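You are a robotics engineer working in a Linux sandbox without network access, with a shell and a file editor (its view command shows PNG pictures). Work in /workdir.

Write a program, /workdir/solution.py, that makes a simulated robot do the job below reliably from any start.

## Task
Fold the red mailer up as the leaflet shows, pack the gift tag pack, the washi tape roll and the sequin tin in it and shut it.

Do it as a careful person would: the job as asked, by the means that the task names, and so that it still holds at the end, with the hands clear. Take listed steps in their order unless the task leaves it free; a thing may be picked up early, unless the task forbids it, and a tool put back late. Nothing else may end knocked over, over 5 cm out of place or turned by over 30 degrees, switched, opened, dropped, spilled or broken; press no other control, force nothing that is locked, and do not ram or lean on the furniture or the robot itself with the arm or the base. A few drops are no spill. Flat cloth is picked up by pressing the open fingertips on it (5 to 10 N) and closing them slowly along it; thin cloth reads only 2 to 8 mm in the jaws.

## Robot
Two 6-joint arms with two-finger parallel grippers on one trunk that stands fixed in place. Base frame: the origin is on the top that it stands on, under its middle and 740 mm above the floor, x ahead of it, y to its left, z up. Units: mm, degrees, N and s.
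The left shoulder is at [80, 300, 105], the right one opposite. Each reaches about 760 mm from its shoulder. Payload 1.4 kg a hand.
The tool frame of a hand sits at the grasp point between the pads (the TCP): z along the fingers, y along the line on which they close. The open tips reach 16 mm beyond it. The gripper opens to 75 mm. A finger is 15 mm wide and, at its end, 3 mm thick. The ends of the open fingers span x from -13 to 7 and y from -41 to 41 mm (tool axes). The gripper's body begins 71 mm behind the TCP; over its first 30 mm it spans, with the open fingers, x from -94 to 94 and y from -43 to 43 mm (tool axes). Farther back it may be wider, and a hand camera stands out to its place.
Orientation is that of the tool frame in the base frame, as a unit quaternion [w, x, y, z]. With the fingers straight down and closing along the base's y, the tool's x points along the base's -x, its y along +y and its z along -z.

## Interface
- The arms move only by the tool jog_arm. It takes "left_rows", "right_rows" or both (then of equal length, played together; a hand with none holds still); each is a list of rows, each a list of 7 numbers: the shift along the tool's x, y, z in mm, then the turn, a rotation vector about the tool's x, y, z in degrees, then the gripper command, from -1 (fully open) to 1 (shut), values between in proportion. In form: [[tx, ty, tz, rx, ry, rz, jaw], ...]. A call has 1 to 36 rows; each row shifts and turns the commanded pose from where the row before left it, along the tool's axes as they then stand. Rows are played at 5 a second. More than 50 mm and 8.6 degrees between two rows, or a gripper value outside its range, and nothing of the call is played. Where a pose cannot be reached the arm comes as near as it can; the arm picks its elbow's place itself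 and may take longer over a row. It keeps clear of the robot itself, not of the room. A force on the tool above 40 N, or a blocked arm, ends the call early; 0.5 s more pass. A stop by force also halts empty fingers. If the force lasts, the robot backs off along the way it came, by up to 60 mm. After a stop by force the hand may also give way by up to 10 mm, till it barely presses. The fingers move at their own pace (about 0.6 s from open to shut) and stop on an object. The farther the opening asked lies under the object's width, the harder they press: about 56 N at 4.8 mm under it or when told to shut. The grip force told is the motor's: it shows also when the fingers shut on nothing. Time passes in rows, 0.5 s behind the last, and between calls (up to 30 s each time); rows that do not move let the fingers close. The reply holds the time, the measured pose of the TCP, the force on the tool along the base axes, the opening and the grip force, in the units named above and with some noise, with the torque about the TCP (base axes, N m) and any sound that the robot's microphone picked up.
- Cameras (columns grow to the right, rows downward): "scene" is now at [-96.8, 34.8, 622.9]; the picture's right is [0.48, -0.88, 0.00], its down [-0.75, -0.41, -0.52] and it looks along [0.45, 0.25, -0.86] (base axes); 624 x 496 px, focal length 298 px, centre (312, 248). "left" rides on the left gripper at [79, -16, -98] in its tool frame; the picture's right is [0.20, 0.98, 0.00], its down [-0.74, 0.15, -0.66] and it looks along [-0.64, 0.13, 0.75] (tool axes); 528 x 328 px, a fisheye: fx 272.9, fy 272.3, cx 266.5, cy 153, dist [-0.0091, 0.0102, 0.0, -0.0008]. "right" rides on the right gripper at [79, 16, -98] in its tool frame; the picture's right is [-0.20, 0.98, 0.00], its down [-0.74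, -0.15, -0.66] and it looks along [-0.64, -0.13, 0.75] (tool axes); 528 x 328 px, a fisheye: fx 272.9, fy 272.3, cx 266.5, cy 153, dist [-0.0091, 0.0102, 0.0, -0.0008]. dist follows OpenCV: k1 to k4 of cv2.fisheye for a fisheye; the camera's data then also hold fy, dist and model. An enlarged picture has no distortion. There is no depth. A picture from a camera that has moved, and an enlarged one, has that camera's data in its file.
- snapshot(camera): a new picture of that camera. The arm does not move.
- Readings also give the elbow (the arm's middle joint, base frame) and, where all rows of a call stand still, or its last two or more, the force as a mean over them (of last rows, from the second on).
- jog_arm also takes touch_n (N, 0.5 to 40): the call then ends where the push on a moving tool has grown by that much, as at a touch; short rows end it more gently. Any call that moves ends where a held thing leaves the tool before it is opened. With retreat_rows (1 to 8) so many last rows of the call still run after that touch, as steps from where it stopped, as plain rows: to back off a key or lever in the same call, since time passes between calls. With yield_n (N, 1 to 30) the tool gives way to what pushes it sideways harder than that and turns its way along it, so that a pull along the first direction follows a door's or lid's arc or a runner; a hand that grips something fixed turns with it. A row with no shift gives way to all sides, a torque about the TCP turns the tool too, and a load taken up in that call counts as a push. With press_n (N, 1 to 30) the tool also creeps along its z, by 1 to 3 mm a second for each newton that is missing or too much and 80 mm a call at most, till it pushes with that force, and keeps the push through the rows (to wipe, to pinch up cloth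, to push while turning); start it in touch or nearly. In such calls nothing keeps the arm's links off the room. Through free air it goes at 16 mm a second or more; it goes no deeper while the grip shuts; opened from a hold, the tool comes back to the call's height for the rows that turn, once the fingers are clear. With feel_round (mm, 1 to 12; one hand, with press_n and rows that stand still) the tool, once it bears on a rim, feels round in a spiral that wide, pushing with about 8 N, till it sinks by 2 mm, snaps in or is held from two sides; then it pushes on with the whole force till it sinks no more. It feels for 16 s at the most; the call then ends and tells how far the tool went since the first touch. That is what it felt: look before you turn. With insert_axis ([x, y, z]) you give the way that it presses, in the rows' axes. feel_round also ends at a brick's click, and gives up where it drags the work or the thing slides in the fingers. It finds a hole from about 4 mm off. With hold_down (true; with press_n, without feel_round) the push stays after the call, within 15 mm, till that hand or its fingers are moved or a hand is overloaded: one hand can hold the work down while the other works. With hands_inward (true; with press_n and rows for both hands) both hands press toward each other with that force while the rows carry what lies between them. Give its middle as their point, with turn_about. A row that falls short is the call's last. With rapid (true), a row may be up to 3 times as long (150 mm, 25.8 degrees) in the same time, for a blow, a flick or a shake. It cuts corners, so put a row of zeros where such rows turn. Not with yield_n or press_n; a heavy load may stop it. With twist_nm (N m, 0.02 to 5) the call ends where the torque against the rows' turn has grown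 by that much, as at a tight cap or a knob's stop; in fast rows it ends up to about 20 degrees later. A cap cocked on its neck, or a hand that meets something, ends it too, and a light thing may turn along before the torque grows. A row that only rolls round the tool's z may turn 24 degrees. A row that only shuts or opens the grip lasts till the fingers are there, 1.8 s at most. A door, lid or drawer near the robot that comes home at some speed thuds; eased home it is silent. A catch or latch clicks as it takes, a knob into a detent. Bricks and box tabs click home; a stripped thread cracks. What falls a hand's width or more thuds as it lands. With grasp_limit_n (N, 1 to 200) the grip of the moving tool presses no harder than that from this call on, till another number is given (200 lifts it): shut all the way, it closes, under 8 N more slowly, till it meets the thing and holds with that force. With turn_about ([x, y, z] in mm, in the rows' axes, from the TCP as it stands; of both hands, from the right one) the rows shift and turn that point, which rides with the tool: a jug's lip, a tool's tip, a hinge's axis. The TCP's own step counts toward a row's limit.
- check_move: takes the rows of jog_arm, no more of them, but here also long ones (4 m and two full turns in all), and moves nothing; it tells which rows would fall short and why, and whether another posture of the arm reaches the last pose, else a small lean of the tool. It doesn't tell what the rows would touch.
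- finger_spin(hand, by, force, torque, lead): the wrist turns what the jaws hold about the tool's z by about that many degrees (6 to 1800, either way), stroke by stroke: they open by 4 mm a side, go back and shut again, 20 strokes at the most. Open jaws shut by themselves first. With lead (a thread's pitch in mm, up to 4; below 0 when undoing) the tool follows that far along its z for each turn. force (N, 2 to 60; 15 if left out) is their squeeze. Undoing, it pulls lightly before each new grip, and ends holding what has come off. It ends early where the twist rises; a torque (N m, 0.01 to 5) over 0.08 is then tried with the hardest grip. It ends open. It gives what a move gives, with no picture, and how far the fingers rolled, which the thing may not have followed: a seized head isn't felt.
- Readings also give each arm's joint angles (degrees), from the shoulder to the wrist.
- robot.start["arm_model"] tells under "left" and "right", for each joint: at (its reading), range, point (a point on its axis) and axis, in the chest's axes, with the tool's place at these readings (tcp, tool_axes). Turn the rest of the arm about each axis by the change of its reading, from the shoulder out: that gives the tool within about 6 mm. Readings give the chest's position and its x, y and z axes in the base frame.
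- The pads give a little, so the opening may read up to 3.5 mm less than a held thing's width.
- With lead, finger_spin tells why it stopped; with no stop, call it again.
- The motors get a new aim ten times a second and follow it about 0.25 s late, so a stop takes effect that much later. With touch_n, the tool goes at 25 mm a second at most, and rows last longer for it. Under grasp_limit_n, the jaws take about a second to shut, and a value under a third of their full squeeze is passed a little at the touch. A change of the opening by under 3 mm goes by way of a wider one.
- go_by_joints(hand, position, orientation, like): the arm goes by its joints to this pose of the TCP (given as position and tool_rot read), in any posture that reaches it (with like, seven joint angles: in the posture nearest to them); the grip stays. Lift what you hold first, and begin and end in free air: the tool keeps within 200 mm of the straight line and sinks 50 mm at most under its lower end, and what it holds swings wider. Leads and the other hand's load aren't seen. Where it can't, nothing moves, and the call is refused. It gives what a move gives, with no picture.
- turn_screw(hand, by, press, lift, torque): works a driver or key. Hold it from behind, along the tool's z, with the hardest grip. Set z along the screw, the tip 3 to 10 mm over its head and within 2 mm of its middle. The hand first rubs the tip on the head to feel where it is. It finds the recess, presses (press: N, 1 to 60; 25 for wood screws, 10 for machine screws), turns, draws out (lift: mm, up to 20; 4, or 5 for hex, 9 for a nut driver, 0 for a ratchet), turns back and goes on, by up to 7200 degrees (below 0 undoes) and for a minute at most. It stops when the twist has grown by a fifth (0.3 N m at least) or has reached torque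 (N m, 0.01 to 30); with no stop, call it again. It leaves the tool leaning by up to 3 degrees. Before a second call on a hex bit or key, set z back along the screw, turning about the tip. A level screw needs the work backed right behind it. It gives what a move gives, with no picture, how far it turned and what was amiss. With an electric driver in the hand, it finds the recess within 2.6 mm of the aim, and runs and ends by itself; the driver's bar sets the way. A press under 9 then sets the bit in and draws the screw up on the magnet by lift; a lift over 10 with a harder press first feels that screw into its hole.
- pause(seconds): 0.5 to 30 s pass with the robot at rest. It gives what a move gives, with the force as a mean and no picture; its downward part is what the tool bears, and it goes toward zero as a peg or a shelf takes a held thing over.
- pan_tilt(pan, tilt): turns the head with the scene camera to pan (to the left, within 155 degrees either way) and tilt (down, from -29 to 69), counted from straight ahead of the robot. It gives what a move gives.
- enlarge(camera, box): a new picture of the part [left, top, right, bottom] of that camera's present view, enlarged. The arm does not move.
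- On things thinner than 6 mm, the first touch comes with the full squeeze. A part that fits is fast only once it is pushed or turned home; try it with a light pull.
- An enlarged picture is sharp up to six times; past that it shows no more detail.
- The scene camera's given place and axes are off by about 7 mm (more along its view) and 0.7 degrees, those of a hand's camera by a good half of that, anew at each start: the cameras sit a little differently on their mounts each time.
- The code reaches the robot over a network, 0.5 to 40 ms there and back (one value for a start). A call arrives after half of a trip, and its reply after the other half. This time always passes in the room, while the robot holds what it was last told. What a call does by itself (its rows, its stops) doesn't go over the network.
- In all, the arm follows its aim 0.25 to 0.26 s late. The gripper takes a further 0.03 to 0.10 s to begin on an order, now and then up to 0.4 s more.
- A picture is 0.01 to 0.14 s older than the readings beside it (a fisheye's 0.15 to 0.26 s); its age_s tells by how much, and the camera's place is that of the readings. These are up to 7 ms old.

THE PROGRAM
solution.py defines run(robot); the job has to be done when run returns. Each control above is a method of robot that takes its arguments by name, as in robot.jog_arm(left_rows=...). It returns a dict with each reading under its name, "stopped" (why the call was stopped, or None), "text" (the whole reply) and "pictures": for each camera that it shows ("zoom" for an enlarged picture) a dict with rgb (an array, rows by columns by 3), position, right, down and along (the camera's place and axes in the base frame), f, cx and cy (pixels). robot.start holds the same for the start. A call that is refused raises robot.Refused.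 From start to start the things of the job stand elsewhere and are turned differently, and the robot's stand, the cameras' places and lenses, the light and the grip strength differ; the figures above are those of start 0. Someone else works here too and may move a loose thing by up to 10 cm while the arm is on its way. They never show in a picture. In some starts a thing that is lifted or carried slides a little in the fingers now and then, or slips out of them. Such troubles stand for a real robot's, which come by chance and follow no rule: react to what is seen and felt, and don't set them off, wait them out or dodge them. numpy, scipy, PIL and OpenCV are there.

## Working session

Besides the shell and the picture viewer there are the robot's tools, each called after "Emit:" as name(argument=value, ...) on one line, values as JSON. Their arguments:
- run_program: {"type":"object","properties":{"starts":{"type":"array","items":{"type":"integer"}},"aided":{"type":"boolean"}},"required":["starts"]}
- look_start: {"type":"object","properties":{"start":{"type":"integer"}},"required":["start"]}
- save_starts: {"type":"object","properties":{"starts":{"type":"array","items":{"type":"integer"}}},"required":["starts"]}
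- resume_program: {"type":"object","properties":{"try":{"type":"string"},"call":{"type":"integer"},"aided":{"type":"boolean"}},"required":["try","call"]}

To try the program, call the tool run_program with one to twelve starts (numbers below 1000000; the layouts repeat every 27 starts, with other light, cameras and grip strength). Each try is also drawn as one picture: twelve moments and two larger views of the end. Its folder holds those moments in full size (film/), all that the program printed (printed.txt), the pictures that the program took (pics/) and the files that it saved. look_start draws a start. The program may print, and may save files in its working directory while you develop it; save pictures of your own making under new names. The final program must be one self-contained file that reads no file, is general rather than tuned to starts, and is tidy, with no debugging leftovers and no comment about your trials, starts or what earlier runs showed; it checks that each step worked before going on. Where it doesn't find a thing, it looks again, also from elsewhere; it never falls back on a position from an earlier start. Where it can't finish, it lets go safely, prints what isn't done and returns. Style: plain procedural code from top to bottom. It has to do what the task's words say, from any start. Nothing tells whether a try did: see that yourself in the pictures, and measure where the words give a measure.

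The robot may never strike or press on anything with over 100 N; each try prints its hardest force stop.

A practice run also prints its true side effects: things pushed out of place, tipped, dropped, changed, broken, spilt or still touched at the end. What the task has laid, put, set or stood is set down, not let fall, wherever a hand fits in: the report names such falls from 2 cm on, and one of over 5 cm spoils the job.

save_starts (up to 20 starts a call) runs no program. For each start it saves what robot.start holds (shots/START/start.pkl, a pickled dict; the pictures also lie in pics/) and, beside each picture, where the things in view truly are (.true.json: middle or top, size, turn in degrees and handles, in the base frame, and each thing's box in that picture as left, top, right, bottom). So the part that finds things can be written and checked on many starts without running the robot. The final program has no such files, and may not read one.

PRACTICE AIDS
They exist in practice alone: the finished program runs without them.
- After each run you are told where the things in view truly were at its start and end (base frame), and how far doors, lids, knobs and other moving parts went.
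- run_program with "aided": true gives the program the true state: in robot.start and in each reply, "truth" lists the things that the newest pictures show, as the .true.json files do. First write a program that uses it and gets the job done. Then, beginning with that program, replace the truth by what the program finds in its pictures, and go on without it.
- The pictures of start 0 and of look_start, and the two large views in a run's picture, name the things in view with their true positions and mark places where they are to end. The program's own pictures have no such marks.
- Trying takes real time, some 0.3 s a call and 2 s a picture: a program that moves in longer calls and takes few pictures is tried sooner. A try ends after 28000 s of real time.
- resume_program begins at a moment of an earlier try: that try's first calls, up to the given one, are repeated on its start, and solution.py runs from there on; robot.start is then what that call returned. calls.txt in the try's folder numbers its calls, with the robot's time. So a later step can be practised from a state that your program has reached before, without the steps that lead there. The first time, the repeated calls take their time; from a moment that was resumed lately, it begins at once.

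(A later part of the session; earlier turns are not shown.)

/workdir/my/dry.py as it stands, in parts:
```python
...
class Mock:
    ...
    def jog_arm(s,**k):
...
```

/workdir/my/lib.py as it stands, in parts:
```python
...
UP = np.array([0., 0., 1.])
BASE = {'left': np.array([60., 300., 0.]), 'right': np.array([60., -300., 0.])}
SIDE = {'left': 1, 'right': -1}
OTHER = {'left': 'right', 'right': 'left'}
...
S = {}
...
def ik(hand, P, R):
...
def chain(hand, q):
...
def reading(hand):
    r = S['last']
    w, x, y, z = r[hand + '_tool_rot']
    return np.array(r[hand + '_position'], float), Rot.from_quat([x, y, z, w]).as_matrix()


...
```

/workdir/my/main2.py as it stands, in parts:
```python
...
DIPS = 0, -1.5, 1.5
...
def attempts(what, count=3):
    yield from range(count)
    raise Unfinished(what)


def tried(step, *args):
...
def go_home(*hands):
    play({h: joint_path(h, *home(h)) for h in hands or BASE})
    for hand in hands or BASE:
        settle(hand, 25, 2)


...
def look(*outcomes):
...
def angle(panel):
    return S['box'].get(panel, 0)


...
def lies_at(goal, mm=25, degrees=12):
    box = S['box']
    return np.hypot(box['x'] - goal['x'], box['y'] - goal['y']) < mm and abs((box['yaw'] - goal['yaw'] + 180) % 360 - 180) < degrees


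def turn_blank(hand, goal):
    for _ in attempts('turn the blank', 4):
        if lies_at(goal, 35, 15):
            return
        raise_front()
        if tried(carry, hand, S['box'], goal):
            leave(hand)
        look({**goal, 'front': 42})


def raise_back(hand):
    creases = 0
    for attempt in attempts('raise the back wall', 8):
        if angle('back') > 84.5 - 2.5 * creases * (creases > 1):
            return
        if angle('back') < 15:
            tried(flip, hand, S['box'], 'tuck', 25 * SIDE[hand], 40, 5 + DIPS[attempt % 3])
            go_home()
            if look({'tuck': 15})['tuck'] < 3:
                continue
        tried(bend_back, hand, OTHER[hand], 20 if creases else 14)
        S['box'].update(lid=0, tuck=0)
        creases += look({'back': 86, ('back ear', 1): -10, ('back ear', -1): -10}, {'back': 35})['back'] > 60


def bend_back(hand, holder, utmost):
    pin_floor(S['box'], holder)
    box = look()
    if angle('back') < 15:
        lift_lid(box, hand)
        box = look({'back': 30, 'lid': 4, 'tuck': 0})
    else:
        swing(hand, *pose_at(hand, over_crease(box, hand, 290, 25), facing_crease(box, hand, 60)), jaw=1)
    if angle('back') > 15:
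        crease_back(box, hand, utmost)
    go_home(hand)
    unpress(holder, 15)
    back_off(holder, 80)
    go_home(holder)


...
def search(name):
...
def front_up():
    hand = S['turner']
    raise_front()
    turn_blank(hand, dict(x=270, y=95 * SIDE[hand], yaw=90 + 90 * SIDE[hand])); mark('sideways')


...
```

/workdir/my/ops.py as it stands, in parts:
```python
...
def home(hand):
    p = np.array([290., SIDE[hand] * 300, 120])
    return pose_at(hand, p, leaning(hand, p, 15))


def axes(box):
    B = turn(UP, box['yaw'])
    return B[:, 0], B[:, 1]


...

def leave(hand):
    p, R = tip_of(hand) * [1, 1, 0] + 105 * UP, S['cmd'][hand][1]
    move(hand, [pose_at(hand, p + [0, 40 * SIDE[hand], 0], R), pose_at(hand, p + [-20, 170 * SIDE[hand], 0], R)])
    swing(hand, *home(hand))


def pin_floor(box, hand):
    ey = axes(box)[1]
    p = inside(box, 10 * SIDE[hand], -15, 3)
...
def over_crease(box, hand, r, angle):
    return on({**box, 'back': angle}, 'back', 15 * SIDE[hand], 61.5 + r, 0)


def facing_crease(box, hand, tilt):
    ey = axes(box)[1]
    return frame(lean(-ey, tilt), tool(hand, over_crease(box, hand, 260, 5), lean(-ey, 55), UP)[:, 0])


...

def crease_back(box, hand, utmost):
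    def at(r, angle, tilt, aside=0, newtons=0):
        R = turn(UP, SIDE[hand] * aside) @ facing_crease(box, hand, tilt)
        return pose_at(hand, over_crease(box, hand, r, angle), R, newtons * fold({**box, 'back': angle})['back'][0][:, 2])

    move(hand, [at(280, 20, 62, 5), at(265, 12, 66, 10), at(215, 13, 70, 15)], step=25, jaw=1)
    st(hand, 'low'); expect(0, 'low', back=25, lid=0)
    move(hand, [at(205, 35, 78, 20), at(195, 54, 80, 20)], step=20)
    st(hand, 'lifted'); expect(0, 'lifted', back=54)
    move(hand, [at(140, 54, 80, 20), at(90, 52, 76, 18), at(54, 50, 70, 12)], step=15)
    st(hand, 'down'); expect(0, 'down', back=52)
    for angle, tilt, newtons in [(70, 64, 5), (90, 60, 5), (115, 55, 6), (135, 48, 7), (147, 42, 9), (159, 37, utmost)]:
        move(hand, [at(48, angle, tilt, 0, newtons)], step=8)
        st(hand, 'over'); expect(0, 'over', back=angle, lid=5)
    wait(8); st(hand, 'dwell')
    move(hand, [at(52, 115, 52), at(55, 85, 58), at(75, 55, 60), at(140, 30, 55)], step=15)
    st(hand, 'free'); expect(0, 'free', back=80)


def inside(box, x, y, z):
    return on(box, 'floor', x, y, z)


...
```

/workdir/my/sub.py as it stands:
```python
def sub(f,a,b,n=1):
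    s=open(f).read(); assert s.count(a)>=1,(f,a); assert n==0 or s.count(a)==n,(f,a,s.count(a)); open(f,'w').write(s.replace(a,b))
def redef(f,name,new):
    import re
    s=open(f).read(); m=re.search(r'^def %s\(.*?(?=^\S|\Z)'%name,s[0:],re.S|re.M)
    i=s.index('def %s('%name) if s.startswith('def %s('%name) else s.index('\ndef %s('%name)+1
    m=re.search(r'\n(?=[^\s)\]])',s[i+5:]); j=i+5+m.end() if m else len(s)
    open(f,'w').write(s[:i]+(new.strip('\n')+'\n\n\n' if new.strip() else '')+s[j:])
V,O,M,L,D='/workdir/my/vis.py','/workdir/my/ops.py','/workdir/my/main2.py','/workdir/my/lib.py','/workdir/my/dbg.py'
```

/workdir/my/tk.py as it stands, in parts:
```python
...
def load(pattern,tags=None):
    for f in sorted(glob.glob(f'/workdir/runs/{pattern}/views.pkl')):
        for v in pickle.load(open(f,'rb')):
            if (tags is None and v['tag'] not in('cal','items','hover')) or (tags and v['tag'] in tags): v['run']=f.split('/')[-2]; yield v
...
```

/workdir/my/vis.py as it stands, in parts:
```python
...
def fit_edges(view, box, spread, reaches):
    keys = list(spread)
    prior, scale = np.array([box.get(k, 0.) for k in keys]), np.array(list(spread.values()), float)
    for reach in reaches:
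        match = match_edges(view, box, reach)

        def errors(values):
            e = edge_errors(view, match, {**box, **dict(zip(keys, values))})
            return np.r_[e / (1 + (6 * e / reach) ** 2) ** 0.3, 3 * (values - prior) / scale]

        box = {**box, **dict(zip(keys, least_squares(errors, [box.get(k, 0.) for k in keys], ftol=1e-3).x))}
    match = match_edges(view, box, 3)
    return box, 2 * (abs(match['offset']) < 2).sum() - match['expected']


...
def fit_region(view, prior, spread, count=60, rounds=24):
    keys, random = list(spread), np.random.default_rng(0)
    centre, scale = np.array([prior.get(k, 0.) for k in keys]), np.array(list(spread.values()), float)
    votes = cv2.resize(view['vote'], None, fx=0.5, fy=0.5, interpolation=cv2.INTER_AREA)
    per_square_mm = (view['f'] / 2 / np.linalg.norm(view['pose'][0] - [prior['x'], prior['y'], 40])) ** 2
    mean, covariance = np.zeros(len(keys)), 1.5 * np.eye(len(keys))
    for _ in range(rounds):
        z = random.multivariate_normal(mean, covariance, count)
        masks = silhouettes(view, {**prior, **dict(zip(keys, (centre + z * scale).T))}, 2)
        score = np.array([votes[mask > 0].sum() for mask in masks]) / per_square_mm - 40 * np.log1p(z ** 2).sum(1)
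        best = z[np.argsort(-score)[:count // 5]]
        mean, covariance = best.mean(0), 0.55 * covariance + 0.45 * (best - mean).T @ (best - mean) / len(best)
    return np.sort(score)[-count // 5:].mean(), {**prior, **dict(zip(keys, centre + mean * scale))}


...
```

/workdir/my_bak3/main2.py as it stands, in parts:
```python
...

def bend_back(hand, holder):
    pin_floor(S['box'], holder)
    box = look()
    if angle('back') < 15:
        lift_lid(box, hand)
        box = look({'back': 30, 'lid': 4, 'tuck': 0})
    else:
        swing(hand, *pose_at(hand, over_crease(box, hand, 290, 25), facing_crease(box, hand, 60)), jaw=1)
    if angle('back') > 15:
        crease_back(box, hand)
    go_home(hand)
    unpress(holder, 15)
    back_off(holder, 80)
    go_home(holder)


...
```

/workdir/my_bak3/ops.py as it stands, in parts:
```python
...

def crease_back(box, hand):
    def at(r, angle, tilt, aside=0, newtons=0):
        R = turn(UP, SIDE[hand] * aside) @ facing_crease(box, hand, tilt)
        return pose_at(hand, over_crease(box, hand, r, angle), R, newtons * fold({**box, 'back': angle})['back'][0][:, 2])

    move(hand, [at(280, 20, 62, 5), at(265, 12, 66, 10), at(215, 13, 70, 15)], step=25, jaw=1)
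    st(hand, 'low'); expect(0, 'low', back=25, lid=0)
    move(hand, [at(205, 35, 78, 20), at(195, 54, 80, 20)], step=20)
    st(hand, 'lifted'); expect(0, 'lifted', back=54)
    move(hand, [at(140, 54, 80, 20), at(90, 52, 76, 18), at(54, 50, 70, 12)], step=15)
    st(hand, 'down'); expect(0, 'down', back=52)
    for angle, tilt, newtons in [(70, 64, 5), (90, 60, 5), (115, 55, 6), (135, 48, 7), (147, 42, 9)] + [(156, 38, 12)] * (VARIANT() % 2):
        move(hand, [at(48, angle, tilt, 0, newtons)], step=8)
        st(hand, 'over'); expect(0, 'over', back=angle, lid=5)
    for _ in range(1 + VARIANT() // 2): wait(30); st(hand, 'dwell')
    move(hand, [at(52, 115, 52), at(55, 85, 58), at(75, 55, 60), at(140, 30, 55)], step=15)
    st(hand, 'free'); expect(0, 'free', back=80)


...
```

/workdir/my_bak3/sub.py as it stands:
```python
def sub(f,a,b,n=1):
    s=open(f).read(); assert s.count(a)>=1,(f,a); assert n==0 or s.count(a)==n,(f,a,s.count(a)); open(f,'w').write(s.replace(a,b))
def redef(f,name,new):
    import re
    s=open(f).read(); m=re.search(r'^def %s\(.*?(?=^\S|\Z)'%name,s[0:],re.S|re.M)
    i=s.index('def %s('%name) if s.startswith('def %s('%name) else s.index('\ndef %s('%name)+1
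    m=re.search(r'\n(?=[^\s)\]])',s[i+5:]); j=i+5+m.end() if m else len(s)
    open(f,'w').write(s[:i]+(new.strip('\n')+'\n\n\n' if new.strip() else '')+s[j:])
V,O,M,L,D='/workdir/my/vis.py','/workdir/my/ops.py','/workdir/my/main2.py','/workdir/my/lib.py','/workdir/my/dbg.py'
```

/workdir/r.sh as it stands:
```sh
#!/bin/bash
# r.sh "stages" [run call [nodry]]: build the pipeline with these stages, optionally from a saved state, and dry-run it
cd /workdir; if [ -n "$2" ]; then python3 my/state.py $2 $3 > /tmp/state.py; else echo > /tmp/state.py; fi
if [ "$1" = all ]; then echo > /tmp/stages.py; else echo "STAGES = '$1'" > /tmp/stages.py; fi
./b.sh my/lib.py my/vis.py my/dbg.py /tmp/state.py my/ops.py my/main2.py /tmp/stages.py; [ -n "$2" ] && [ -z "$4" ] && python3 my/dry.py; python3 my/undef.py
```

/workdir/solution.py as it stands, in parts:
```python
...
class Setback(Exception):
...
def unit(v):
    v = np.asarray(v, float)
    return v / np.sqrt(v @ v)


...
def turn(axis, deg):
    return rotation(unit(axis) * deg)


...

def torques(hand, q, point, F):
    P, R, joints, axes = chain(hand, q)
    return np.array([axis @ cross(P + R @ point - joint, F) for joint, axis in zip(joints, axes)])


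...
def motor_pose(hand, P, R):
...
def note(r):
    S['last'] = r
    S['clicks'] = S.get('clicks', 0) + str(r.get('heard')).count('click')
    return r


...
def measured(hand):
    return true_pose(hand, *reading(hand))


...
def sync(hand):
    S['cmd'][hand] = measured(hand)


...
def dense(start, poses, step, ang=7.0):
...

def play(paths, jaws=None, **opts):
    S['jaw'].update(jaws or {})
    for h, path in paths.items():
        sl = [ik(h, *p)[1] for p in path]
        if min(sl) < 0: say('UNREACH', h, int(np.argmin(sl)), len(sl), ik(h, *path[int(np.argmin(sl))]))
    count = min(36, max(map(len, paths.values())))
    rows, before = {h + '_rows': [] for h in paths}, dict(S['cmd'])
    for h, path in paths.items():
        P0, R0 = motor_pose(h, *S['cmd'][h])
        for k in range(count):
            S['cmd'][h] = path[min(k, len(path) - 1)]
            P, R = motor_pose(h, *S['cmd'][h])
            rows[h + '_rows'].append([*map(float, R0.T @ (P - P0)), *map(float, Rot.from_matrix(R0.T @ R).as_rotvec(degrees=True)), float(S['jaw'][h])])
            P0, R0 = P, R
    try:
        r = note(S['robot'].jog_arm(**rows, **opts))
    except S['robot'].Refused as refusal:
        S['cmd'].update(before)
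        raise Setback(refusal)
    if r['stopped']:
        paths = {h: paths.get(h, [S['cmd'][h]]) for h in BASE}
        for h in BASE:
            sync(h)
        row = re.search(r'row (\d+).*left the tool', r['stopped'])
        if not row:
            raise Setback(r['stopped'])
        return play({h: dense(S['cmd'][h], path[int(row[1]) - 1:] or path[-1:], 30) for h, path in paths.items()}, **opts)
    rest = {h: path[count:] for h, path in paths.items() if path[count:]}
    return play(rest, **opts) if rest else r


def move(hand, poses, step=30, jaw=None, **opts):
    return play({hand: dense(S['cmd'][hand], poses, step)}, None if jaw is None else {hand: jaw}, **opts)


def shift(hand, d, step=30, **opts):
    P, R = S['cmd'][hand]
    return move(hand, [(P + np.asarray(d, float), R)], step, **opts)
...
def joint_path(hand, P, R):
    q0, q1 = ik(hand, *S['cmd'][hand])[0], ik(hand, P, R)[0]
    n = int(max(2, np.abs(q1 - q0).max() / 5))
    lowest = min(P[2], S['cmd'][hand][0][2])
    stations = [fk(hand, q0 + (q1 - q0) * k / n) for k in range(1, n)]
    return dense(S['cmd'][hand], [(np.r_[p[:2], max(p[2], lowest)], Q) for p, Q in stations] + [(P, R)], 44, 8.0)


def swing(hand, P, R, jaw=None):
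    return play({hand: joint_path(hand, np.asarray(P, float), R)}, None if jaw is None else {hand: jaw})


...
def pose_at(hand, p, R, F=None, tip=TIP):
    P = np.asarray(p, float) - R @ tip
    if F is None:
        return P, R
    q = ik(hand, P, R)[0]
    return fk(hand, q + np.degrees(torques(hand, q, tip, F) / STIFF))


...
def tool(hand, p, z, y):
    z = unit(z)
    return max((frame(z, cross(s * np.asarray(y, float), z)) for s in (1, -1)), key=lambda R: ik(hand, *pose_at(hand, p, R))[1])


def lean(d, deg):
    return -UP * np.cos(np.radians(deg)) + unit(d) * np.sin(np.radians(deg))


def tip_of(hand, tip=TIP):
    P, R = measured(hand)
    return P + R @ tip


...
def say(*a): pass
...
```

```bash
cd /workdir; cat > my/pr3.py <<'EOF'
import sys,pickle,re,glob;sys.path.insert(0,'/workdir/my')
from lib import *
np.set_printoptions(precision=0,suppress=True,linewidth=200)
def clearance(hand,q):
    P,R,(base,shoulder,elbow,*_),_=chain(hand,q)
    out=[]
    for part,radius in [((83,-20*SIDE[hand],-114),11),((-37,0,-77),68),((-10,0,-10),40)]:
        for a,b,thick in [(shoulder,elbow,50),(base,base+95*UP,66)]:
            p=P+R@part-a; d=b-a
            out.append(np.linalg.norm(p-np.clip(p@d/(d@d),0,1)*d)-radius-thick)
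    return min(out),np.argmin(out)
for f in sorted(glob.glob('/workdir/runs/079*/log.pkl')):
    L=pickle.load(open(f,'rb')); o=[]; tag=''
    for e in L:
        r=e['r']; S['last']=r; tag=e.get('tags',[tag])[0]
        for h in BASE:
            c,k=clearance(h,ik(h,*reading(h))[0]); sh=any('reach' in x and h in x for x in r)
            if c<28 or sh: o.append(f"{tag}:{h[0]}{c:.0f}/{k}"+'!'*sh)
    print(f.split('/')[-2],' '.join(o)[:900])
EOF
python3 my/pr3.py
```

```text
079_start27 low:r17/0 left:l14/4 held:l13/2 held:r16/2 held:r25/1 held:r13/0
079_start28 left:l14/4 held:l17/2 free:r27/4 held:r14/2 held:r16/1 by:r21/1 held:r7/0!
079_start37 left:r17/4 held:l16/2 free:r17/2!
079_start38 held:l25/2 held:r24/0
079_start40 held:l20/2 held:r14/2 held:r27/1 comb:l20/0 L:erect_side:l19/0 L:erect_side:l19/0 L:erect_side:l17/0 L:erect_side:l16/0 L:erect_side:l17/0 L:erect_side:l18/0 L:erect_side:l18/0 L:erect_side:l17/0 L:erect_side:l25/0 L:erect_side:l25/0 L:erect_side:l25/0 L:erect_side:l24/0 L:erect_side:l27/0 L:erect_side:l25/0
079_start41 left:l15/4 held:l21/2 held:r15/2 held:r24/1 L:pack:l26/0 L:pack:l25/0 held:r10/0
079_start42 left:l12/4 held:l21/2 held:r16/2 L:erect_side:l24/2 L:erect_side:l24/2 L:erect_side:l23/2 L:erect_side:l23/2 L:erect_side:l23/2 L:fetch:l24/2 L:fetch:l3/0! L:fetch:l22/0 L:fetch:l27/0 L:fetch:l28/0
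079_start44 hold:r10/0 hold:r11/0 level:r11/0 under:r13/0 under:r10/0 pinched:r10/0 low:r1/0! lifted:r1/0! down:r1/0! over:r18/0 over:r26/0 free:r24/0! hold:r20/0! low:r3/0! lifted:r3/0! down:r3/0! over:r17/0 over:r19/0 over:r24/0 free:r29/0! hold:r19/0 low:r2/0! lifted:r2/0! down:r2/0! over:r19/0 over:r24/0 free:r33/0! hold:r18/0 low:r2/0! lifted:r2/0! down:r1/0! over:r18/0 over:r23/0 free:r28/0! hold:r18/0 low:r2/0! lifted:r2/0! down:r2/0! over:r17/0 over:r22/0 free:r30/0! hold:r20/0 low:r2/0! lifted:r2/0! down:r1/0! over:r17/0 over:r20/0 free:r35/0! hold:r24/0 low:r2/0! lifted:r2/0! down:r2/0! over:r17/0 over:r20/0 over:r26/0 free:r35/0! hold:r22/0 low:r1/0! lifted:r1/0! down:r2/0! over:r16/0 over:r18/0 over:r24/0
079_start46 low:l23/0 left:r12/4! held:l19/2 held:r16/2 held:r27/1 held:r15/0 L:close:r85/0! L:close:r83/0!
079_start50 left:r12/4! held:l14/2 free:r22/4 held:r15/2 held:r26/1 by:r26/1 L:erect_side:l26/0 L:erect_side:l27/0 L:erect_side:l24/1 L:erect_side:l24/1 L:erect_side:l24/1 L:fetch:l2/0! L:pack:l15/0 L:pack:l15/0 L:fetch:l22/0 L:fetch:l22/0
079_start51 left:r18/4 held:l25/2 held:r17/2 free:r18/2 held:r15/0
079_start52 hold:r5/0! hold:r4/0 level:r2/0! under:r2/0! under:r2/0! pinched:r2/0 arc:r2/0! arc:r2/0! arc:r2/0! arc:r57/0! arc:r57/0! L:raise_back:r48/0! L:raise_back:r68/0! hold:r4/0! hold:r5/0 level:r3/0! under:r3/0! under:r3/0! pinched:r2/0 arc:r2/0! arc:r2/0! arc:r2/0! arc:r47/0! arc:r47/0! arc:r47/0! L:raise_back:r39/0! L:raise_back:r34/0! L:raise_back:r34/0! L:raise_back:r34/0! L:raise_back:r34/0! L:raise_back:r34/0! L:raise_back:r34/0! L:raise_back:r24/0 L:raise_back:r1/0! L:raise_back:r1/0! abut:r2/0! anchored:r-1/0! squeezed:r12/1 squeezed:r-0/0! flipped:r-0/0! hold:r4/0! hold:r5/0 level:r3/0! under:r3/0! under:r3/0! pinched:r4/0 arc:r4/0! arc:r4/0!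 arc:r4/0! arc:r50/0! arc:r50/0! arc:r50/0! arc:l26/0
```

```bash
cd /workdir; grep -h "^STOP" runs/079*/lines.txt | cut -c1-260 | sed 's/[0-9.]\+/#/g' | sort | uniq -c | sort -rn | head; grep -h "^STOP" runs/079_start{42,50,28,37,46}/lines.txt | cut -c1-330; python3 - <<'EOF'
import pickle
L=pickle.load(open('/workdir/runs/079_start42/log.pkl','rb'))
for e in L:
    if any('reach' in k for k in e['r']): print(e['r']); break
EOF
```

```text
     56 STOP None ["row # (row #: the arm would meet the robot's body; short by # mm and # degrees)"]
     27 STOP None ['row # (row #: joint # at its end (# is at the shoulder); short by # mm and # degrees)']
      7 STOP stopped in row # (right hand): the force on the tool passed its limit at # N (the readings are from after the stop); the commanded pose is now the measured one []
      6 STOP stopped in row # (left hand): the held thing left the tool; the commanded pose is now the measured one []
      3 STOP stopped in row # (left hand): the force on the tool passed its limit at # N (the readings are from after the stop); the commanded pose is now the measured one []
      2 STOP stopped in row # (left hand): the force on the tool changed by as much as was asked; the commanded pose now lies on the row's line, as far along as the tool got []
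      1 STOP stopped in row # (right hand): the force on the tool passed its limit at # N (the readings are from after the stop); the commanded pose is now the measured one ['row # (row #: joint # at its end (# is at the shoulder); short by # mm and # degrees)']
STOP None ["row 7 (row 7: the arm would meet the robot's body; short by 8.0 mm and 1.0 degrees)"]
STOP stopped in row 9 (left hand): the force on the tool changed by as much as was asked; the commanded pose now lies on the row's line, as far along as the tool got []
STOP None ["row 7 (row 7: the arm would meet the robot's body; short by 12.0 mm and 0.0 degrees)"]
STOP None ["row 4 (row 4: the arm would meet the robot's body; short by 3.0 mm and 0.0 degrees)"]
STOP stopped in row 7 (left hand): the force on the tool changed by as much as was asked; the commanded pose now lies on the row's line, as far along as the tool got []
STOP None ["row 7 (row 7: the arm would meet the robot's body; short by 20.0 mm and 1.0 degrees)"]
STOP stopped in row 5 (left hand): the held thing left the tool; the commanded pose is now the measured one []
STOP None ['row 7 (row 7: joint 4 at its end (1 is at the shoulder); short by 3.0 mm and 0.0 degrees)']
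STOP None ["row 7 (row 7: the arm would meet the robot's body; short by 15.0 mm and 0.0 degrees)"]
STOP stopped in row 7 (left hand): the held thing left the tool; the commanded pose is now the measured one []
STOP None ['row 10 (row 10: joint 4 at its end (1 is at the shoulder); short by 6.0 mm and 2.0 degrees)']
STOP None ['row 1 (row 1: joint 4 at its end (1 is at the shoulder); short by 12.0 mm and 6.0 degrees)']
{'stopped': None, 'clock': 638.0, 'left_position': [198.0, 369.7, 45.3], 'left_tool_rot': [0.082, 0.057, 0.995, 0.003], 'left_ft_force': [-1.8, 1.4, -0.6], 'left_wrist_torque': [-0.03, 0.03, -0.04], 'left_width': 49.0, 'left_finger_force': 16.7, 'left_joint angles': [-23.0, -24.7, 0.0, 141.1, 55.0, 86.1, -29.3], 'left_elbow': [-23.1, 265.1, 345.1], 'left hand out of reach, approached as far as the arm can': "row 7 (row 7: the arm would meet the robot's body; short by 8.0 mm and 1.0 degrees)", 'right_position': [291.0, -299.5, 138.8], 'right_tool_rot': [0.16, -0.041, 0.986, -0.01], 'right_ft_force': [-0.4, 0.0, -1.3], 'right_wrist_torque': [0.0, 0.01, 0.0], 'right_width': 40.0, 'right_finger_force': 0.1, 'right_joint angles': [1.4, -16.4, 0.0, 115.1, 62.9, 90.8, -3.5], 'right_elbow': [5.0, -301.1, 358.0], "left joints allow a turn about the tool's z of": [90.0, 0.0], 'chest position': [-0.0, 0.1, 105.1], 'chest axes': [[1.0, 0.0, 0.0], [0.0, 1.0, 0.0], [0.0, 0.0, 1.0]], 'head pan, tilt': [15.0, 61.9]}
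```

```bash
cd /workdir; for f in runs/079*/lines.txt; do echo -n "$(echo $f | cut -c14-20) "; grep "^LOOK turn_blank" $f | cut -d' ' -f3 | tr '\n' ' '; echo; done; grep -n -B8 -A3 "^LOOK turn_blank" runs/079_start44/lines.txt | head -40
```

```text
t27/lin (264,90,180) (284,54,229) (280,2,270) 
t28/lin (262,94,181) (282,53,228) (280,1,271) 
t37/lin (264,-89,0) (284,-50,312) (281,-1,270) 
t38/lin (265,92,180) (282,54,228) (269,-2,269) 
t40/lin (263,87,181) (281,51,228) (284,4,270) 
t41/lin (264,88,181) (282,54,229) (283,-0,270) 
t42/lin (262,90,180) (283,53,228) (283,2,270) 
t44/lin (254,84,175) 
t46/lin (265,-81,0) (279,-55,311) (282,-1,270) 
t50/lin (264,-92,-1) (281,-52,312) (284,-2,269) 
t51/lin (266,-92,-0) (283,-54,311) (282,-1,270) 
t52/lin (250,82,172) 
22-flip l 31,-57,0 F -1,-4,21 w61 (239,1,100) F55
23-flipped l 33,-57,38 F 0,-0,-2 w75 (238,1,100) F26
24-LOOK raise_front (238,1,100) F24 mis169  | err
25-astride l 24,-88,8 F 1,1,-0 w75 (238,1,100) F26
26-closing l 23,-94,15 F 1,-0,7 w40 (233,-0,100) F35
27-gripped l 23,-73,43 F -0,-0,2 w7 (221,3,100) F76
28-carried l 24,-67,44 F -0,1,1 w6 (256,99,174) F81
29-left l 24,-102,77 F -1,1,-1 w75 (254,84,175) F45
30:LOOK turn_blank (254,84,175) F47 mis107  | err
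31-flip slack 4.107851731067754 [ 0.  0. -1.]
32-abut r -26,310,2 F -2,6,6 w75 (254,84,175) F45
33-anchored r -26,240,4 F -1,-2,25 w75 (254,84,175) F45
```

```bash
cd /workdir; grep -c "^LOOK" runs/07[5-9]*/lines.txt | awk -F: '{s+=$2} END {print s}'; grep "WIDE" runs/07[5-9]*/lines.txt | cut -c1-230; ls runs/079_start40; grep -h "HOVER" runs/079*/lines.txt | cut -c1-150 | head -70
```

```text
947
runs/077_start2/lines.txt:LOOK bend_back (266,-68,2) F50 T6 B23 L4 mis735 WIDE | err F+17
runs/077_start6/lines.txt:LOOK bend_back (257,74,178) F48 T6 B25 mis611 WIDE | err F+18
runs/078_start15/lines.txt:LOOK bend_back (259,71,179) F51 T5 B24 mis708 WIDE | err F+20
runs/078_start17/lines.txt:LOOK erect_side (284,-13,267) F77 B77 fe-90 be-90 mis1266 WIDE | err F+22 w+-37
runs/078_start17/lines.txt:LOOK erect_side (279,-9,267) F55 B75 fe-90 be-90 mis763 WIDE | err t++31 i++71 w+-42
runs/078_start21/lines.txt:LOOK wings (264,-15,251) F90 T49 B84 w+93 w-93 mis1001 WIDE | err
runs/079_start37/lines.txt:LOOK raise_back (260,-77,-1) F38 B79 be+-3 be-9 mis1533 WIDE | err B-9 L+11 be-+35 be++22
runs/079_start37/lines.txt:LOOK bend_back (260,-77,-1) F38 B79 be+-3 be-9 mis1364 WIDE | err B-9 L+11 be-+35 be++22
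runs/079_start37/lines.txt:LOOK raise_back (260,-76,-1) F36 B79 be+7 be-11 mis1833 WIDE | err B-11 L+14 be-+43 be++40
runs/079_start37/lines.txt:LOOK turn_blank (284,-50,312) F48 B75 be+7 be-11 mis2084 WIDE | err B-10 L+14 be-+39 be++37
runs/079_start37/lines.txt:LOOK turn_blank (281,-1,270) F49 B74 be+7 be-11 mis1068 WIDE | err B-10 L+14 be-+39 be++38
runs/079_start41/lines.txt:LOOK close (804,645,292) F30 T-49 B203 L150 w+93 w-93 mis0 WIDE | err x+87 B+112 L+85 T-26 y-68 F-56 yaw-43
runs/079_start50/lines.txt:LOOK raise_back (264,-74,-1) F37 B88 be+7 be-5 mis802 WIDE | err be++21 be-+19
runs/079_start50/lines.txt:LOOK turn_blank (281,-52,312) F48 B79 be+7 be-5 mis892 WIDE | err be++20 be-+19
calls.txt
film
film.png
lines.txt
log.pkl
pics
printed.txt
solution.py
views.pkl
HOVER gift tag pack 0.89 [204. 639.   9.] 38 (array([199.6, 637.1,  14. ]), 37.0, 0)
HOVER gift tag pack 0.90 [205. 638.   9.] 34 (array([199.6, 637.1,  14. ]), 37.0, 0)
HOVER washi tape roll 0.87 [250. 564.   9.] None (array([250.3, 562.9,  14. ]), 34.0, 0)
HOVER sequin tin 0.81 [300. 489.   9.] None (array([299.9, 487.6,  14. ]), 34.0, 0)
HOVER gift tag pack 0.88 [236. 538.   9.] 286 (array([239.7, 538.4,  14. ]), -76.0, 0)
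HOVER washi tape roll 0.87 [151. 521.   9.] None (array([150.7, 521.3,  14. ]), -79.0, 0)
HOVER sequin tin 0.83 [ 64. 506.   9.] None (array([ 64.7, 507.2,  14. ]), -79.0, 0)
HOVER gift tag pack 0.88 [ 87. 641.   9.] 336 (array([ 84.8, 640.4,  14. ]), -24.0, 0)
HOVER gift tag pack 0.90 [ 87. 642.   9.] 336 (array([ 84.8, 640.4,  14. ]), -24.0, 0)
HOVER washi tape roll 0.89 [ 50. 564.   9.] None (array([ 43.8, 560.4,  14. ]), -27.0, 0)
HOVER washi tape roll 0.89 [ 50. 564.   9.] None (array([ 43.8, 560.4,  14. ]), -27.0, 0)
HOVER sequin tin 0.80 [ 12. 489.   9.] None (array([  3.7, 484.5,  14. ]), -27.0, 0)
HOVER gift tag pack 0.89 [-11. 487.   9.] 108 (array([-10.2, 485.8,  14. ]), 107.0, 0)
HOVER gift tag pack 0.90 [ 18. 498.   9.] 108 (array([ 19.6, 497.2,  14. ]), 107.0, 0)
HOVER gift tag pack 0.90 [ 21. 515.   9.] 106 (array([ 22.4, 513.2,  14. ]), 106.0, 0)
HOVER gift tag pack 0.90 [ 24. 535.   9.] 106 (array([ 26.1, 533.3,  14. ]), 105.0, 0)
HOVER gift tag pack 0.90 [ 27. 553.   9.] 104 (array([ 28.9, 550.3,  14. ]), 104.0, 0)
HOVER gift tag pack 0.89 [184. 617.   9.] 4 (array([177.8, 615.7,  14. ]), 5.0, 0)
HOVER washi tape roll 0.90 [182. 529.   9.] None (array([181.6, 525.7,  14. ]), 2.0, 0)
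HOVER sequin tin 0.83 [189. 442.   9.] None (array([187.3, 441.7,  14. ]), 2.0, 0)
HOVER gift tag pack 0.90 [166. 421.   9.] 172 (array([156.2, 422.4,  14. ]), 172.0, 0)
HOVER washi tape roll 0.87 [186. 511.   9.] None (array([174.7, 510.3,  14. ]), 169.0, 0)
HOVER washi tape roll 0.75 [264.  38.   9.] None (array([252.9,  50.8,  24. ]), 154.0, 0)
HOVER washi tape roll 0.75 [271.  31.   9.] None (array([259.9,  44.8,  24. ]), 153.0, 0)
HOVER washi tape roll 0.74 [272.  31.   9.] None (array([259.9,  44.8,  24. ]), 153.0, 0)
HOVER washi tape roll 0.76 [277.  25.   9.] None (array([265.8,  38.8,  24. ]), 153.0, 0)
HOVER washi tape roll 0.75 [277.  26.   9.] None (array([265.8,  38.8,  24. ]), 153.0, 0)
HOVER washi tape roll 0.75 [284.  18.   9.] None (array([272.8,  30.7,  24. ]), 153.0, 0)
HOVER gift tag pack 0.89 [ 23. 686.   9.] 40 (array([ 22.5, 689.1,  14. ]), 39.0, 0)
HOVER gift tag pack 0.89 [ 22. 686.   9.] 40 (array([ 22.5, 689.1,  14. ]), 39.0, 0)
HOVER washi tape roll 0.87 [ 73. 612.   9.] None (array([ 75.7, 616.3,  14. ]), 36.0, 0)
HOVER washi tape roll 0.89 [ 73. 612.   9.] None (array([ 75.7, 616.3,  14. ]), 36.0, 0)
HOVER sequin tin 0.80 [127. 542.   9.] None (array([128. , 545.5,  14. ]), 36.0, 0)
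HOVER sequin tin 0.81 [126. 542.   9.] None (array([128. , 545.5,  14. ]), 36.0, 0)
HOVER gift tag pack 0.88 [218. 390.   9.] 168 (array([219.9, 394. ,  14. ]), 168.0, 0)
HOVER washi tape roll 0.87 [241. 478.   9.] None (array([243., 481.,  14.]), 165.0, 0)
HOVER washi tape roll 0.77 [275.  33.   9.] None (array([264.6,  48. ,  24. ]), 150.0, 0)
HOVER washi tape roll 0.78 [275.  34.   9.] None (array([264.6,  48. ,  24. ]), 150.0, 0)
HOVER washi tape roll 0.77 [284.  26.   9.] None (array([272.6,  40. ,  24. ]), 150.0, 0)
HOVER washi tape roll 0.78 [291.  19.   9.] None (array([279.6,  33. ,  24. ]), 149.0, 0)
HOVER washi tape roll 0.77 [291.  19.   9.] None (array([279.6,  33. ,  24. ]), 149.0, 0)
HOVER washi tape roll 0.78 [295.  15.   9.] None (array([283.6,  29. ,  24. ]), 149.0, 0)
HOVER gift tag pack 0.89 [138. 682.   9.] -6 (array([134.4, 683.8,  14. ]), -7.0, 0)
HOVER gift tag pack 0.89 [138. 682.   9.] 352 (array([134.4, 683.8,  14. ]), -7.0, 0)
HOVER washi tape roll 0.87 [118. 595.   9.] None (array([118.3, 595.8,  14. ]), -10.0, 0)
HOVER washi tape roll 0.88 [118. 595.   9.] None (array([118.3, 595.8,  14. ]), -10.0, 0)
HOVER sequin tin 0.81 [104. 508.   9.] None (array([103.3, 508.8,  14. ]), -10.0, 0)
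HOVER sequin tin 0.83 [104. 508.   9.] None (array([103.3, 508.8,  14. ]), -10.0, 0)
```

```bash
cd /workdir; cp -r my my_bak4; cat > /tmp/ed1.py <<'EOF'
exec(open('/workdir/my/sub.py').read())
sub(L,'''def torques(hand, q, point, F):''','''def clearance(hand, P, R):
    base, shoulder, elbow = chain(hand, ik(hand, P, R)[0])[2][:3]
    gaps = []
    for part, radius in [((83, -20 * SIDE[hand], -114), 11), ((-37, 0, -77), 68), ((-10, 0, -10), 40)]:
        for a, b, thickness in [(shoulder, elbow, 50), (base, base + 95 * UP, 66)]:
            p, d = P + R @ part - a, b - a
            gaps.append(np.linalg.norm(p - np.clip(p @ d / (d @ d), 0, 1) * d) - radius - thickness)
    return min(gaps)


def room(hand, P, R):
    return min(ik(hand, P, R)[1], (clearance(hand, P, R) - 15) / 3)


def spaced(hand, P, R):
    out = unit((P - BASE[hand]) * [1, 1, 0])
    for _ in range(12):
        if clearance(hand, P, R) < 30:
            P = P + 8 * out
    return P, R


def torques(hand, q, point, F):''')
redef(L,'play','''
def play(paths, jaws=None, **opts):
    S['jaw'].update(jaws or {})
    for h, path in paths.items():
        sl = [ik(h, *p)[1] for p in path]
        if min(sl) < 0: say('UNREACH', h, int(np.argmin(sl)), len(sl), ik(h, *path[int(np.argmin(sl))]))
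    count = min(36, max(map(len, paths.values())))
    rows, before = {h + '_rows': [] for h in paths}, dict(S['cmd'])
    for h, path in paths.items():
        P0, R0 = motor_pose(h, *S['cmd'][h])
        for k in range(count):
            S['cmd'][h] = path[min(k, len(path) - 1)]
            P, R = motor_pose(h, *S['cmd'][h])
            rows[h + '_rows'].append([*map(float, R0.T @ (P - P0)), *map(float, Rot.from_matrix(R0.T @ R).as_rotvec(degrees=True)), float(S['jaw'][h])])
            P0, R0 = P, R
    try:
        r = note(S['robot'].jog_arm(**rows, **opts))
    except S['robot'].Refused as refusal:
        S['cmd'].update(before)
        raise Setback(refusal)
    short = {h: re.search(r'row (\\d+).*short by ([\\d.]+)', r[key]) for h in paths for key in r if key.startswith(h + ' hand out of reach')}
    if r['stopped']:
        paths = {h: paths.get(h, [S['cmd'][h]]) for h in BASE}
        for h in BASE:
            sync(h)
        row = re.search(r'row (\\d+).*left the tool', r['stopped'])
        if not row:
            raise Setback(r['stopped'])
        return play({h: dense(S['cmd'][h], path[int(row[1]) - 1:] or path[-1:], 30) for h, path in paths.items()}, **opts)
    if short:
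        count = min(int(row[1]) for row in short.values())
        S['cmd'].update({h: measured(h) if h in short else path[:count][-1] for h, path in paths.items()})
        if max(float(row[2]) for row in short.values()) > 30:
            raise Setback('out of reach')
    rest = {h: dense(S['cmd'][h], path[count:], 46, 8.3) for h, path in paths.items() if path[count:]}
    return play(rest, **opts) if rest else r
''')
sub(L,"[(np.r_[p[:2], max(p[2], lowest)], Q) for p, Q in stations]","[spaced(hand, np.r_[p[:2], max(p[2], lowest)], Q) for p, Q in stations]")
redef(O,'leave','''
def leave(hand):
    p, R = tip_of(hand), S['cmd'][hand][1]
    p[2] = max(p[2], 105)
    away = [pose_at(hand, p + [0, 40 * SIDE[hand], 0], R), pose_at(hand, p + [-20, 170 * SIDE[hand], 0], R)]
    move(hand, [spaced(hand, *pose) for pose in dense(S['cmd'][hand], away, 30)], step=44)
    swing(hand, *home(hand))
''')
EOF
python3 /tmp/ed1.py; cat > /tmp/t1.py <<'EOF'
import sys;sys.path.insert(0,'/workdir')
from solution import *
# clearance of lid-hand poses versus sideways pose
for x,y,yaw in [(254,84,175),(264,90,180),(264,90,186),(275,90,180),(275,90,186),(275,100,186),(264,100,190),(285,95,190),(229,95,205),(229,95,195),(215,95,210)]:
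    box=dict(x=x,y=y,yaw=yaw,front=45); hand='right'
    def at(r, angle, tilt, aside=0):
        R = turn(UP, SIDE[hand] * aside) @ facing_crease(box, hand, tilt)
        return pose_at(hand, over_crease(box, hand, r, angle), R)
    P=[at(258,3,58),at(258,9,58),at(280,20,62,5),at(265,12,66,10),at(215,13,70,15),at(205,35,78,20),at(195,54,80,20),at(54,50,70,12),at(48,159,37)]
    ey=axes(box)[1];p = inside(box, 10, -15, 3)
    print(x,y,yaw,[(round(clearance(hand,*p)),round(ik(hand,*p)[1])) for p in P],round(room('left',*pose_at('left',p,tool('left', p, lean(ey, 43), ey)))))
EOF
./r.sh all; python3 /tmp/t1.py
```

```text
254 84 175 [(11, 31), (7, 25), (-1, 10), (-10, 23), (0, 18), (42, 9), (92, 10), (141, 12), (235, 57)] 22
264 90 180 [(50, 29), (44, 24), (32, 11), (29, 24), (34, 18), (58, 16), (105, 16), (148, 20), (231, 63)] 24
264 90 186 [(81, 22), (73, 17), (57, 6), (61, 19), (62, 18), (73, 13), (108, 22), (149, 28), (221, 60)] 25
275 90 180 [(59, 29), (52, 24), (39, 11), (39, 25), (43, 18), (65, 16), (110, 18), (152, 23), (232, 62)] 26
275 90 186 [(88, 21), (79, 17), (62, 6), (68, 19), (71, 18), (81, 13), (114, 21), (154, 30), (221, 59)] 27
275 100 186 [(88, 24), (80, 19), (64, 9), (69, 22), (75, 18), (86, 15), (120, 23), (161, 31), (226, 60)] 24
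264 100 190 [(97, 19), (88, 14), (69, 4), (78, 17), (83, 18), (90, 13), (119, 20), (158, 32), (219, 59)] 23
285 95 190 [(105, 15), (96, 11), (76, 2), (88, 14), (97, 18), (102, 12), (127, 19), (164, 30), (215, 57)] 29
229 95 205 [(103, -2), (91, -5), (64, -15), (88, -4), (103, 16), (98, 10), (121, 10), (152, 22), (192, 50)] 10
229 95 195 [(95, 14), (86, 10), (66, -1), (75, 11), (76, 19), (78, 11), (106, 16), (143, 29), (209, 58)] 16
215 95 210 [(93, -8), (80, -12), (48, -22), (80, -11), (102, 8), (94, 11), (118, 9), (151, 21), (184, 47)] 6
```

```bash
cd /workdir; cat > /tmp/ed2.py <<'EOF'
exec(open('/workdir/my/sub.py').read())
# sideways pose, tolerance
sub(M,"dict(x=270, y=95 * SIDE[hand], yaw=90 + 90 * SIDE[hand])","dict(x=272, y=97 * SIDE[hand], yaw=90 + 95 * SIDE[hand])")
sub(M,"lies_at(goal, 35, 15)","lies_at(goal, 28, 9)")
# C
redef(M,'raise_back','''
def raise_back(hand):
    for attempt in attempts('raise the back wall', 8):
        if angle('back') > 79:
            return
        if angle('back') < 15:
            tried(flip, hand, S['box'], 'tuck', 25 * SIDE[hand], 40, 5 + DIPS[attempt % 3])
            go_home()
            if look({'tuck': 15})['tuck'] < 3:
                continue
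        tried(bend_back, hand, OTHER[hand])
        S['box'].update(lid=0, tuck=0)
        look({'back': 86, 'lid': 0, ('back ear', 1): -10, ('back ear', -1): -10}, {'back': 35})
''')
sub(M,"def bend_back(hand, holder, utmost):","def bend_back(hand, holder):")
sub(M,"crease_back(box, hand, utmost)","crease_back(box, hand)")
sub(O,"def crease_back(box, hand, utmost):","def crease_back(box, hand):")
sub(O,"(159, 37, utmost)","(159, 37, 14)")
# bound the fits
sub(V,"least_squares(errors, [box.get(k, 0.) for k in keys], ftol=1e-3).x))}","np.clip(least_squares(errors, [box.get(k, 0.) for k in keys], ftol=1e-3).x, prior - 4 * scale, prior + 4 * scale)))}")
sub(V,"z = random.multivariate_normal(mean, covariance, count)","z = np.clip(random.multivariate_normal(mean, covariance, count), -5, 5)")
EOF
python3 /tmp/ed2.py; grep -n "^over\|^lower\|^enter\|^shut\|LOOK close\|^behind\|^pressed\|^squared\|SETBACK" runs/079_start41/lines.txt | tail -32 | cut -c1-170; grep -n "^over\|^lower\|^enter\|^shut\|LOOK close\|^behind\|^pressed\|^squared\|SETBACK" runs/079_start27/lines.txt | tail -22 | cut -c1-170; grep -h "LOOK raise_back" runs/07[89]*/lines.txt | grep "B[6-9]" | cut -c1-150
```

```text
53:over r -16,73,64 F 2,4,2 w0 (266,73,181) F37 B80
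54:over r -15,55,65 F 3,3,1 w0 (266,73,181) F37 B97
55:over r -15,35,58 F 3,3,3 w0 (266,73,181) F36 B116
56:over r -15,21,45 F 0,2,2 w0 (266,73,181) F36 B134
57:over r -15,18,41 F 2,5,8 w0 (266,73,181) F36 B138 L-5 be+-7 be--7
58:over r -15,14,34 F -1,7,15 w0 (266,73,181) F36 B145 L-10 be+-21 be--21
109:behind r 87,105,40 F 4,1,0 w0 (274,5,271) F82 B70 fe+96 be+88 fe-99 be-86
205:over l -59,29,138 F -1,2,1 w40 (283,-7,271) F90 B86 w+129 w-128
206:over r 57,29,138 F 1,-0,0 w40 (283,-7,271) F90 B86 w+129 w-128
207:over l -51,38,139 F -1,-2,-0 w30 (282,-6,271) F90 B86 w+146 w-144
208:over r 50,38,139 F 2,2,-0 w28 (282,-6,271) F90 B86 w+146 w-144
209:over l -46,51,138 F -2,1,1 w16 (277,-6,271) F90 B86 L3 w+161 w-163
210:over r 46,50,138 F 2,-1,0 w17 (277,-6,271) F90 B86 L3 w+161 w-163
234:behind r 48,70,35 F 1,3,0 w0 (265,-11,251) F89 B84 T51 w+92 w-93
235:LOOK close_lid (264,-11,251) F91 T54 B87 w+93 w-93 mis0  | err
236:over l 40,63,229 F 0,3,2 w60 (264,-11,251) F89 B84 T51 w+92 w-93
237:lower l 38,6,193 F -0,2,3 w60 (264,-11,251) F89 B84 T51 w+92 w-93
238:lower l 45,-13,179 F 1,2,5 w60 (258,-8,249) F89 B88 L10 T56 w+92 w-93
239:lower l 46,-34,169 F -1,0,10 w60 (258,-8,249) F89 B91 L16 T56 w+92 w-93
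240:lower l 46,-26,167 F -3,-1,13 w52 (258,-8,249) F89 B91 L16 T56 w+92 w-93
242:lower l 47,13,172 F -4,-2,12 w41 (250,-10,249) F89 B91 L8 T46 w+92 w-93 tilt3
243:lower l 43,-16,114 F 1,-0,16 w43 (251,-9,250) F89 B91 L27 T46 w+92 w-93
244:lower l 40,-25,100 F -0,0,15 w43 (245,-11,253) F89 B91 L37 T44 w+92 w-93
245:enter l 41,6,118 F 0,1,17 w43 (245,-10,252) F89 B91 L40 T44 w+92 w-93
247:SETBACK close_lid stopped in row 4 (left hand): the force on the tool passed its limit at 40 N (the readings are from after the stop); the commanded pose is now the m
250:LOOK close (719,250,281) F43 T57 B373 L-74 w+93 w-93 mis0  | err B-78 L-139 T+80 y-103 F-43 yaw-55
252:SETBACK close_lid row 13 steps farther than a row can; nothing moved
253:LOOK close (804,645,292) F30 T-49 B203 L150 w+93 w-93 mis0 WIDE | err x+87 B+112 L+85 T-26 y-68 F-56 yaw-43
255:SETBACK close_lid row 15 steps farther than a row can; nothing moved
256:LOOK close (804,645,292) F30 T90 B90 L90 w+93 w-93 mis0  | err x+87 L+26 T+113 y-68 F-56 yaw-43
215:over r 47,38,142 F 2,-0,0 w28 (285,-10,271) F90 B86 L3 w+148 w-143
216:over l -50,50,136 F -2,2,-0 w19 (281,-10,270) F90 B86 w+165 w-158
217:over r 40,51,142 F 1,0,1 w16 (281,-10,270) F90 B86 w+165 w-158
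241:behind r 47,70,38 F 0,2,-0 w0 (264,-12,252) F89 B84 T51 w+94 w-93
242:LOOK close_lid (263,-12,251) F91 T53 B84 w+93 w-93 mis0  | err
243:over l 40,74,227 F 1,1,1 w60 (264,-12,251) F89 B84 T58 w+94 w-92
244:lower l 41,7,197 F 0,3,3 w60 (264,-12,251) F89 B87 L10 T79 w+94 w-92
245:lower l 41,-28,173 F 1,-1,1 w60 (264,-11,251) F89 B91 L18 T86 w+94 w-92
246:lower l 40,-54,148 F 0,2,3 w60 (264,-12,251) F89 B91 L31 T86 w+94 w-92
247:lower l 41,-50,141 F -2,-1,3 w53 (264,-11,251) F89 B91 L36 T88 w+94 w-92
248:lower l 40,-43,129 F -1,-3,2 w41 (268,-13,251) F89 B91 L44 T99 w+94 w-92
250:lower l 40,-51,106 F -2,-5,1 w41 (273,-13,250) F89 B91 L57 T100 w+94 w-92
251:lower l 40,-52,85 F 1,-3,2 w41 (273,-13,250) F89 B91 L66 T109 w+94 w-92
253:enter l 39,-25,89 F 4,0,3 w41 (274,-12,250) F84 B91 L76 T98 w+94 w-92
254:enter l 36,-25,88 F -2,-2,0 w43 (273,-12,250) F84 B91 L78 T97 w+94 w-92
255:enter l 37,-19,84 F -2,-2,2 w57 (273,-11,250) F84 B91 L80 T96 w+94 w-92
256:enter l 37,-17,77 F -1,-1,1 w72 (272,-11,249) F84 B91 L85 T93 w+94 w-92
257:shut l 37,-18,67 F 2,0,14 w72 (271,-11,249) F84 B91 L91 T88 w+94 w-92
259:LOOK close_lid (270,-11,249) F92 T91 B91 L93 w+93 w-93 mis77  | err F+8
260:squared l 37,-67,43 F -1,-6,0 w0 (272,-12,249) F84 B91 L91 T88 w+94 w-92
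261:pressed l 32,-46,65 F 2,-1,12 w0 (272,-12,248) F84 B91 L91 T88 w+94 w-92
262:LOOK close (269,-12,247) F92 T90 B91 L96 w+93 w-93 mis38  | err F+8 L+5
LOOK raise_back (259,70,179) F40 B87 mis566  | err be-+13 be++13
LOOK raise_back (267,-77,-0) F38 B82 mis332  | err
LOOK raise_back (262,80,182) F39 B81 mis189  | err
LOOK raise_back (262,-78,-1) F41 B82 mis206  | err
LOOK raise_back (265,-71,1) F36 B85 mis507  | err
LOOK raise_back (263,-77,-2) F39 B88 mis488  | err be-+13 be++13
LOOK raise_back (256,73,179) F40 B81 mis104  | err
LOOK raise_back (258,71,178) F40 B87 mis477  | err be-+13 be++13
LOOK raise_back (268,-70,-1) F38 B80 mis126  | err
LOOK raise_back (263,73,180) F38 B81 mis125  | err
LOOK raise_back (261,86,182) F38 B88 mis507  | err
LOOK raise_back (259,66,178) F39 B87 be+-17 be--10 mis159  | err
LOOK raise_back (262,80,181) F39 B88 be+-15 be--8 mis351  | err
LOOK raise_back (261,-81,-1) F41 B83 be+-10 be--12 mis418  | err
LOOK raise_back (260,-77,-1) F38 B79 be+-3 be-9 mis1533 WIDE | err B-9 L+11 be-+35 be++22
LOOK raise_back (260,-76,-1) F36 B79 be+7 be-11 mis1833 WIDE | err B-11 L+14 be-+43 be++40
LOOK raise_back (261,78,179) F39 B86 be+-13 be--10 mis99  | err
LOOK raise_back (260,75,182) F38 B87 be+-14 be--13 mis94  | err
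LOOK raise_back (262,70,182) F38 B87 be+-14 be--11 mis86  | err
LOOK raise_back (261,74,181) F38 B87 be+-14 be--9 mis228  | err
LOOK raise_back (265,-66,1) F33 B86 be+-4 be--14 mis317  | err
LOOK raise_back (264,-74,-1) F37 B88 be+7 be-5 mis802 WIDE | err be++21 be-+19
LOOK raise_back (268,-76,-1) F38 B86 be+-8 be--14 mis141  | err
```

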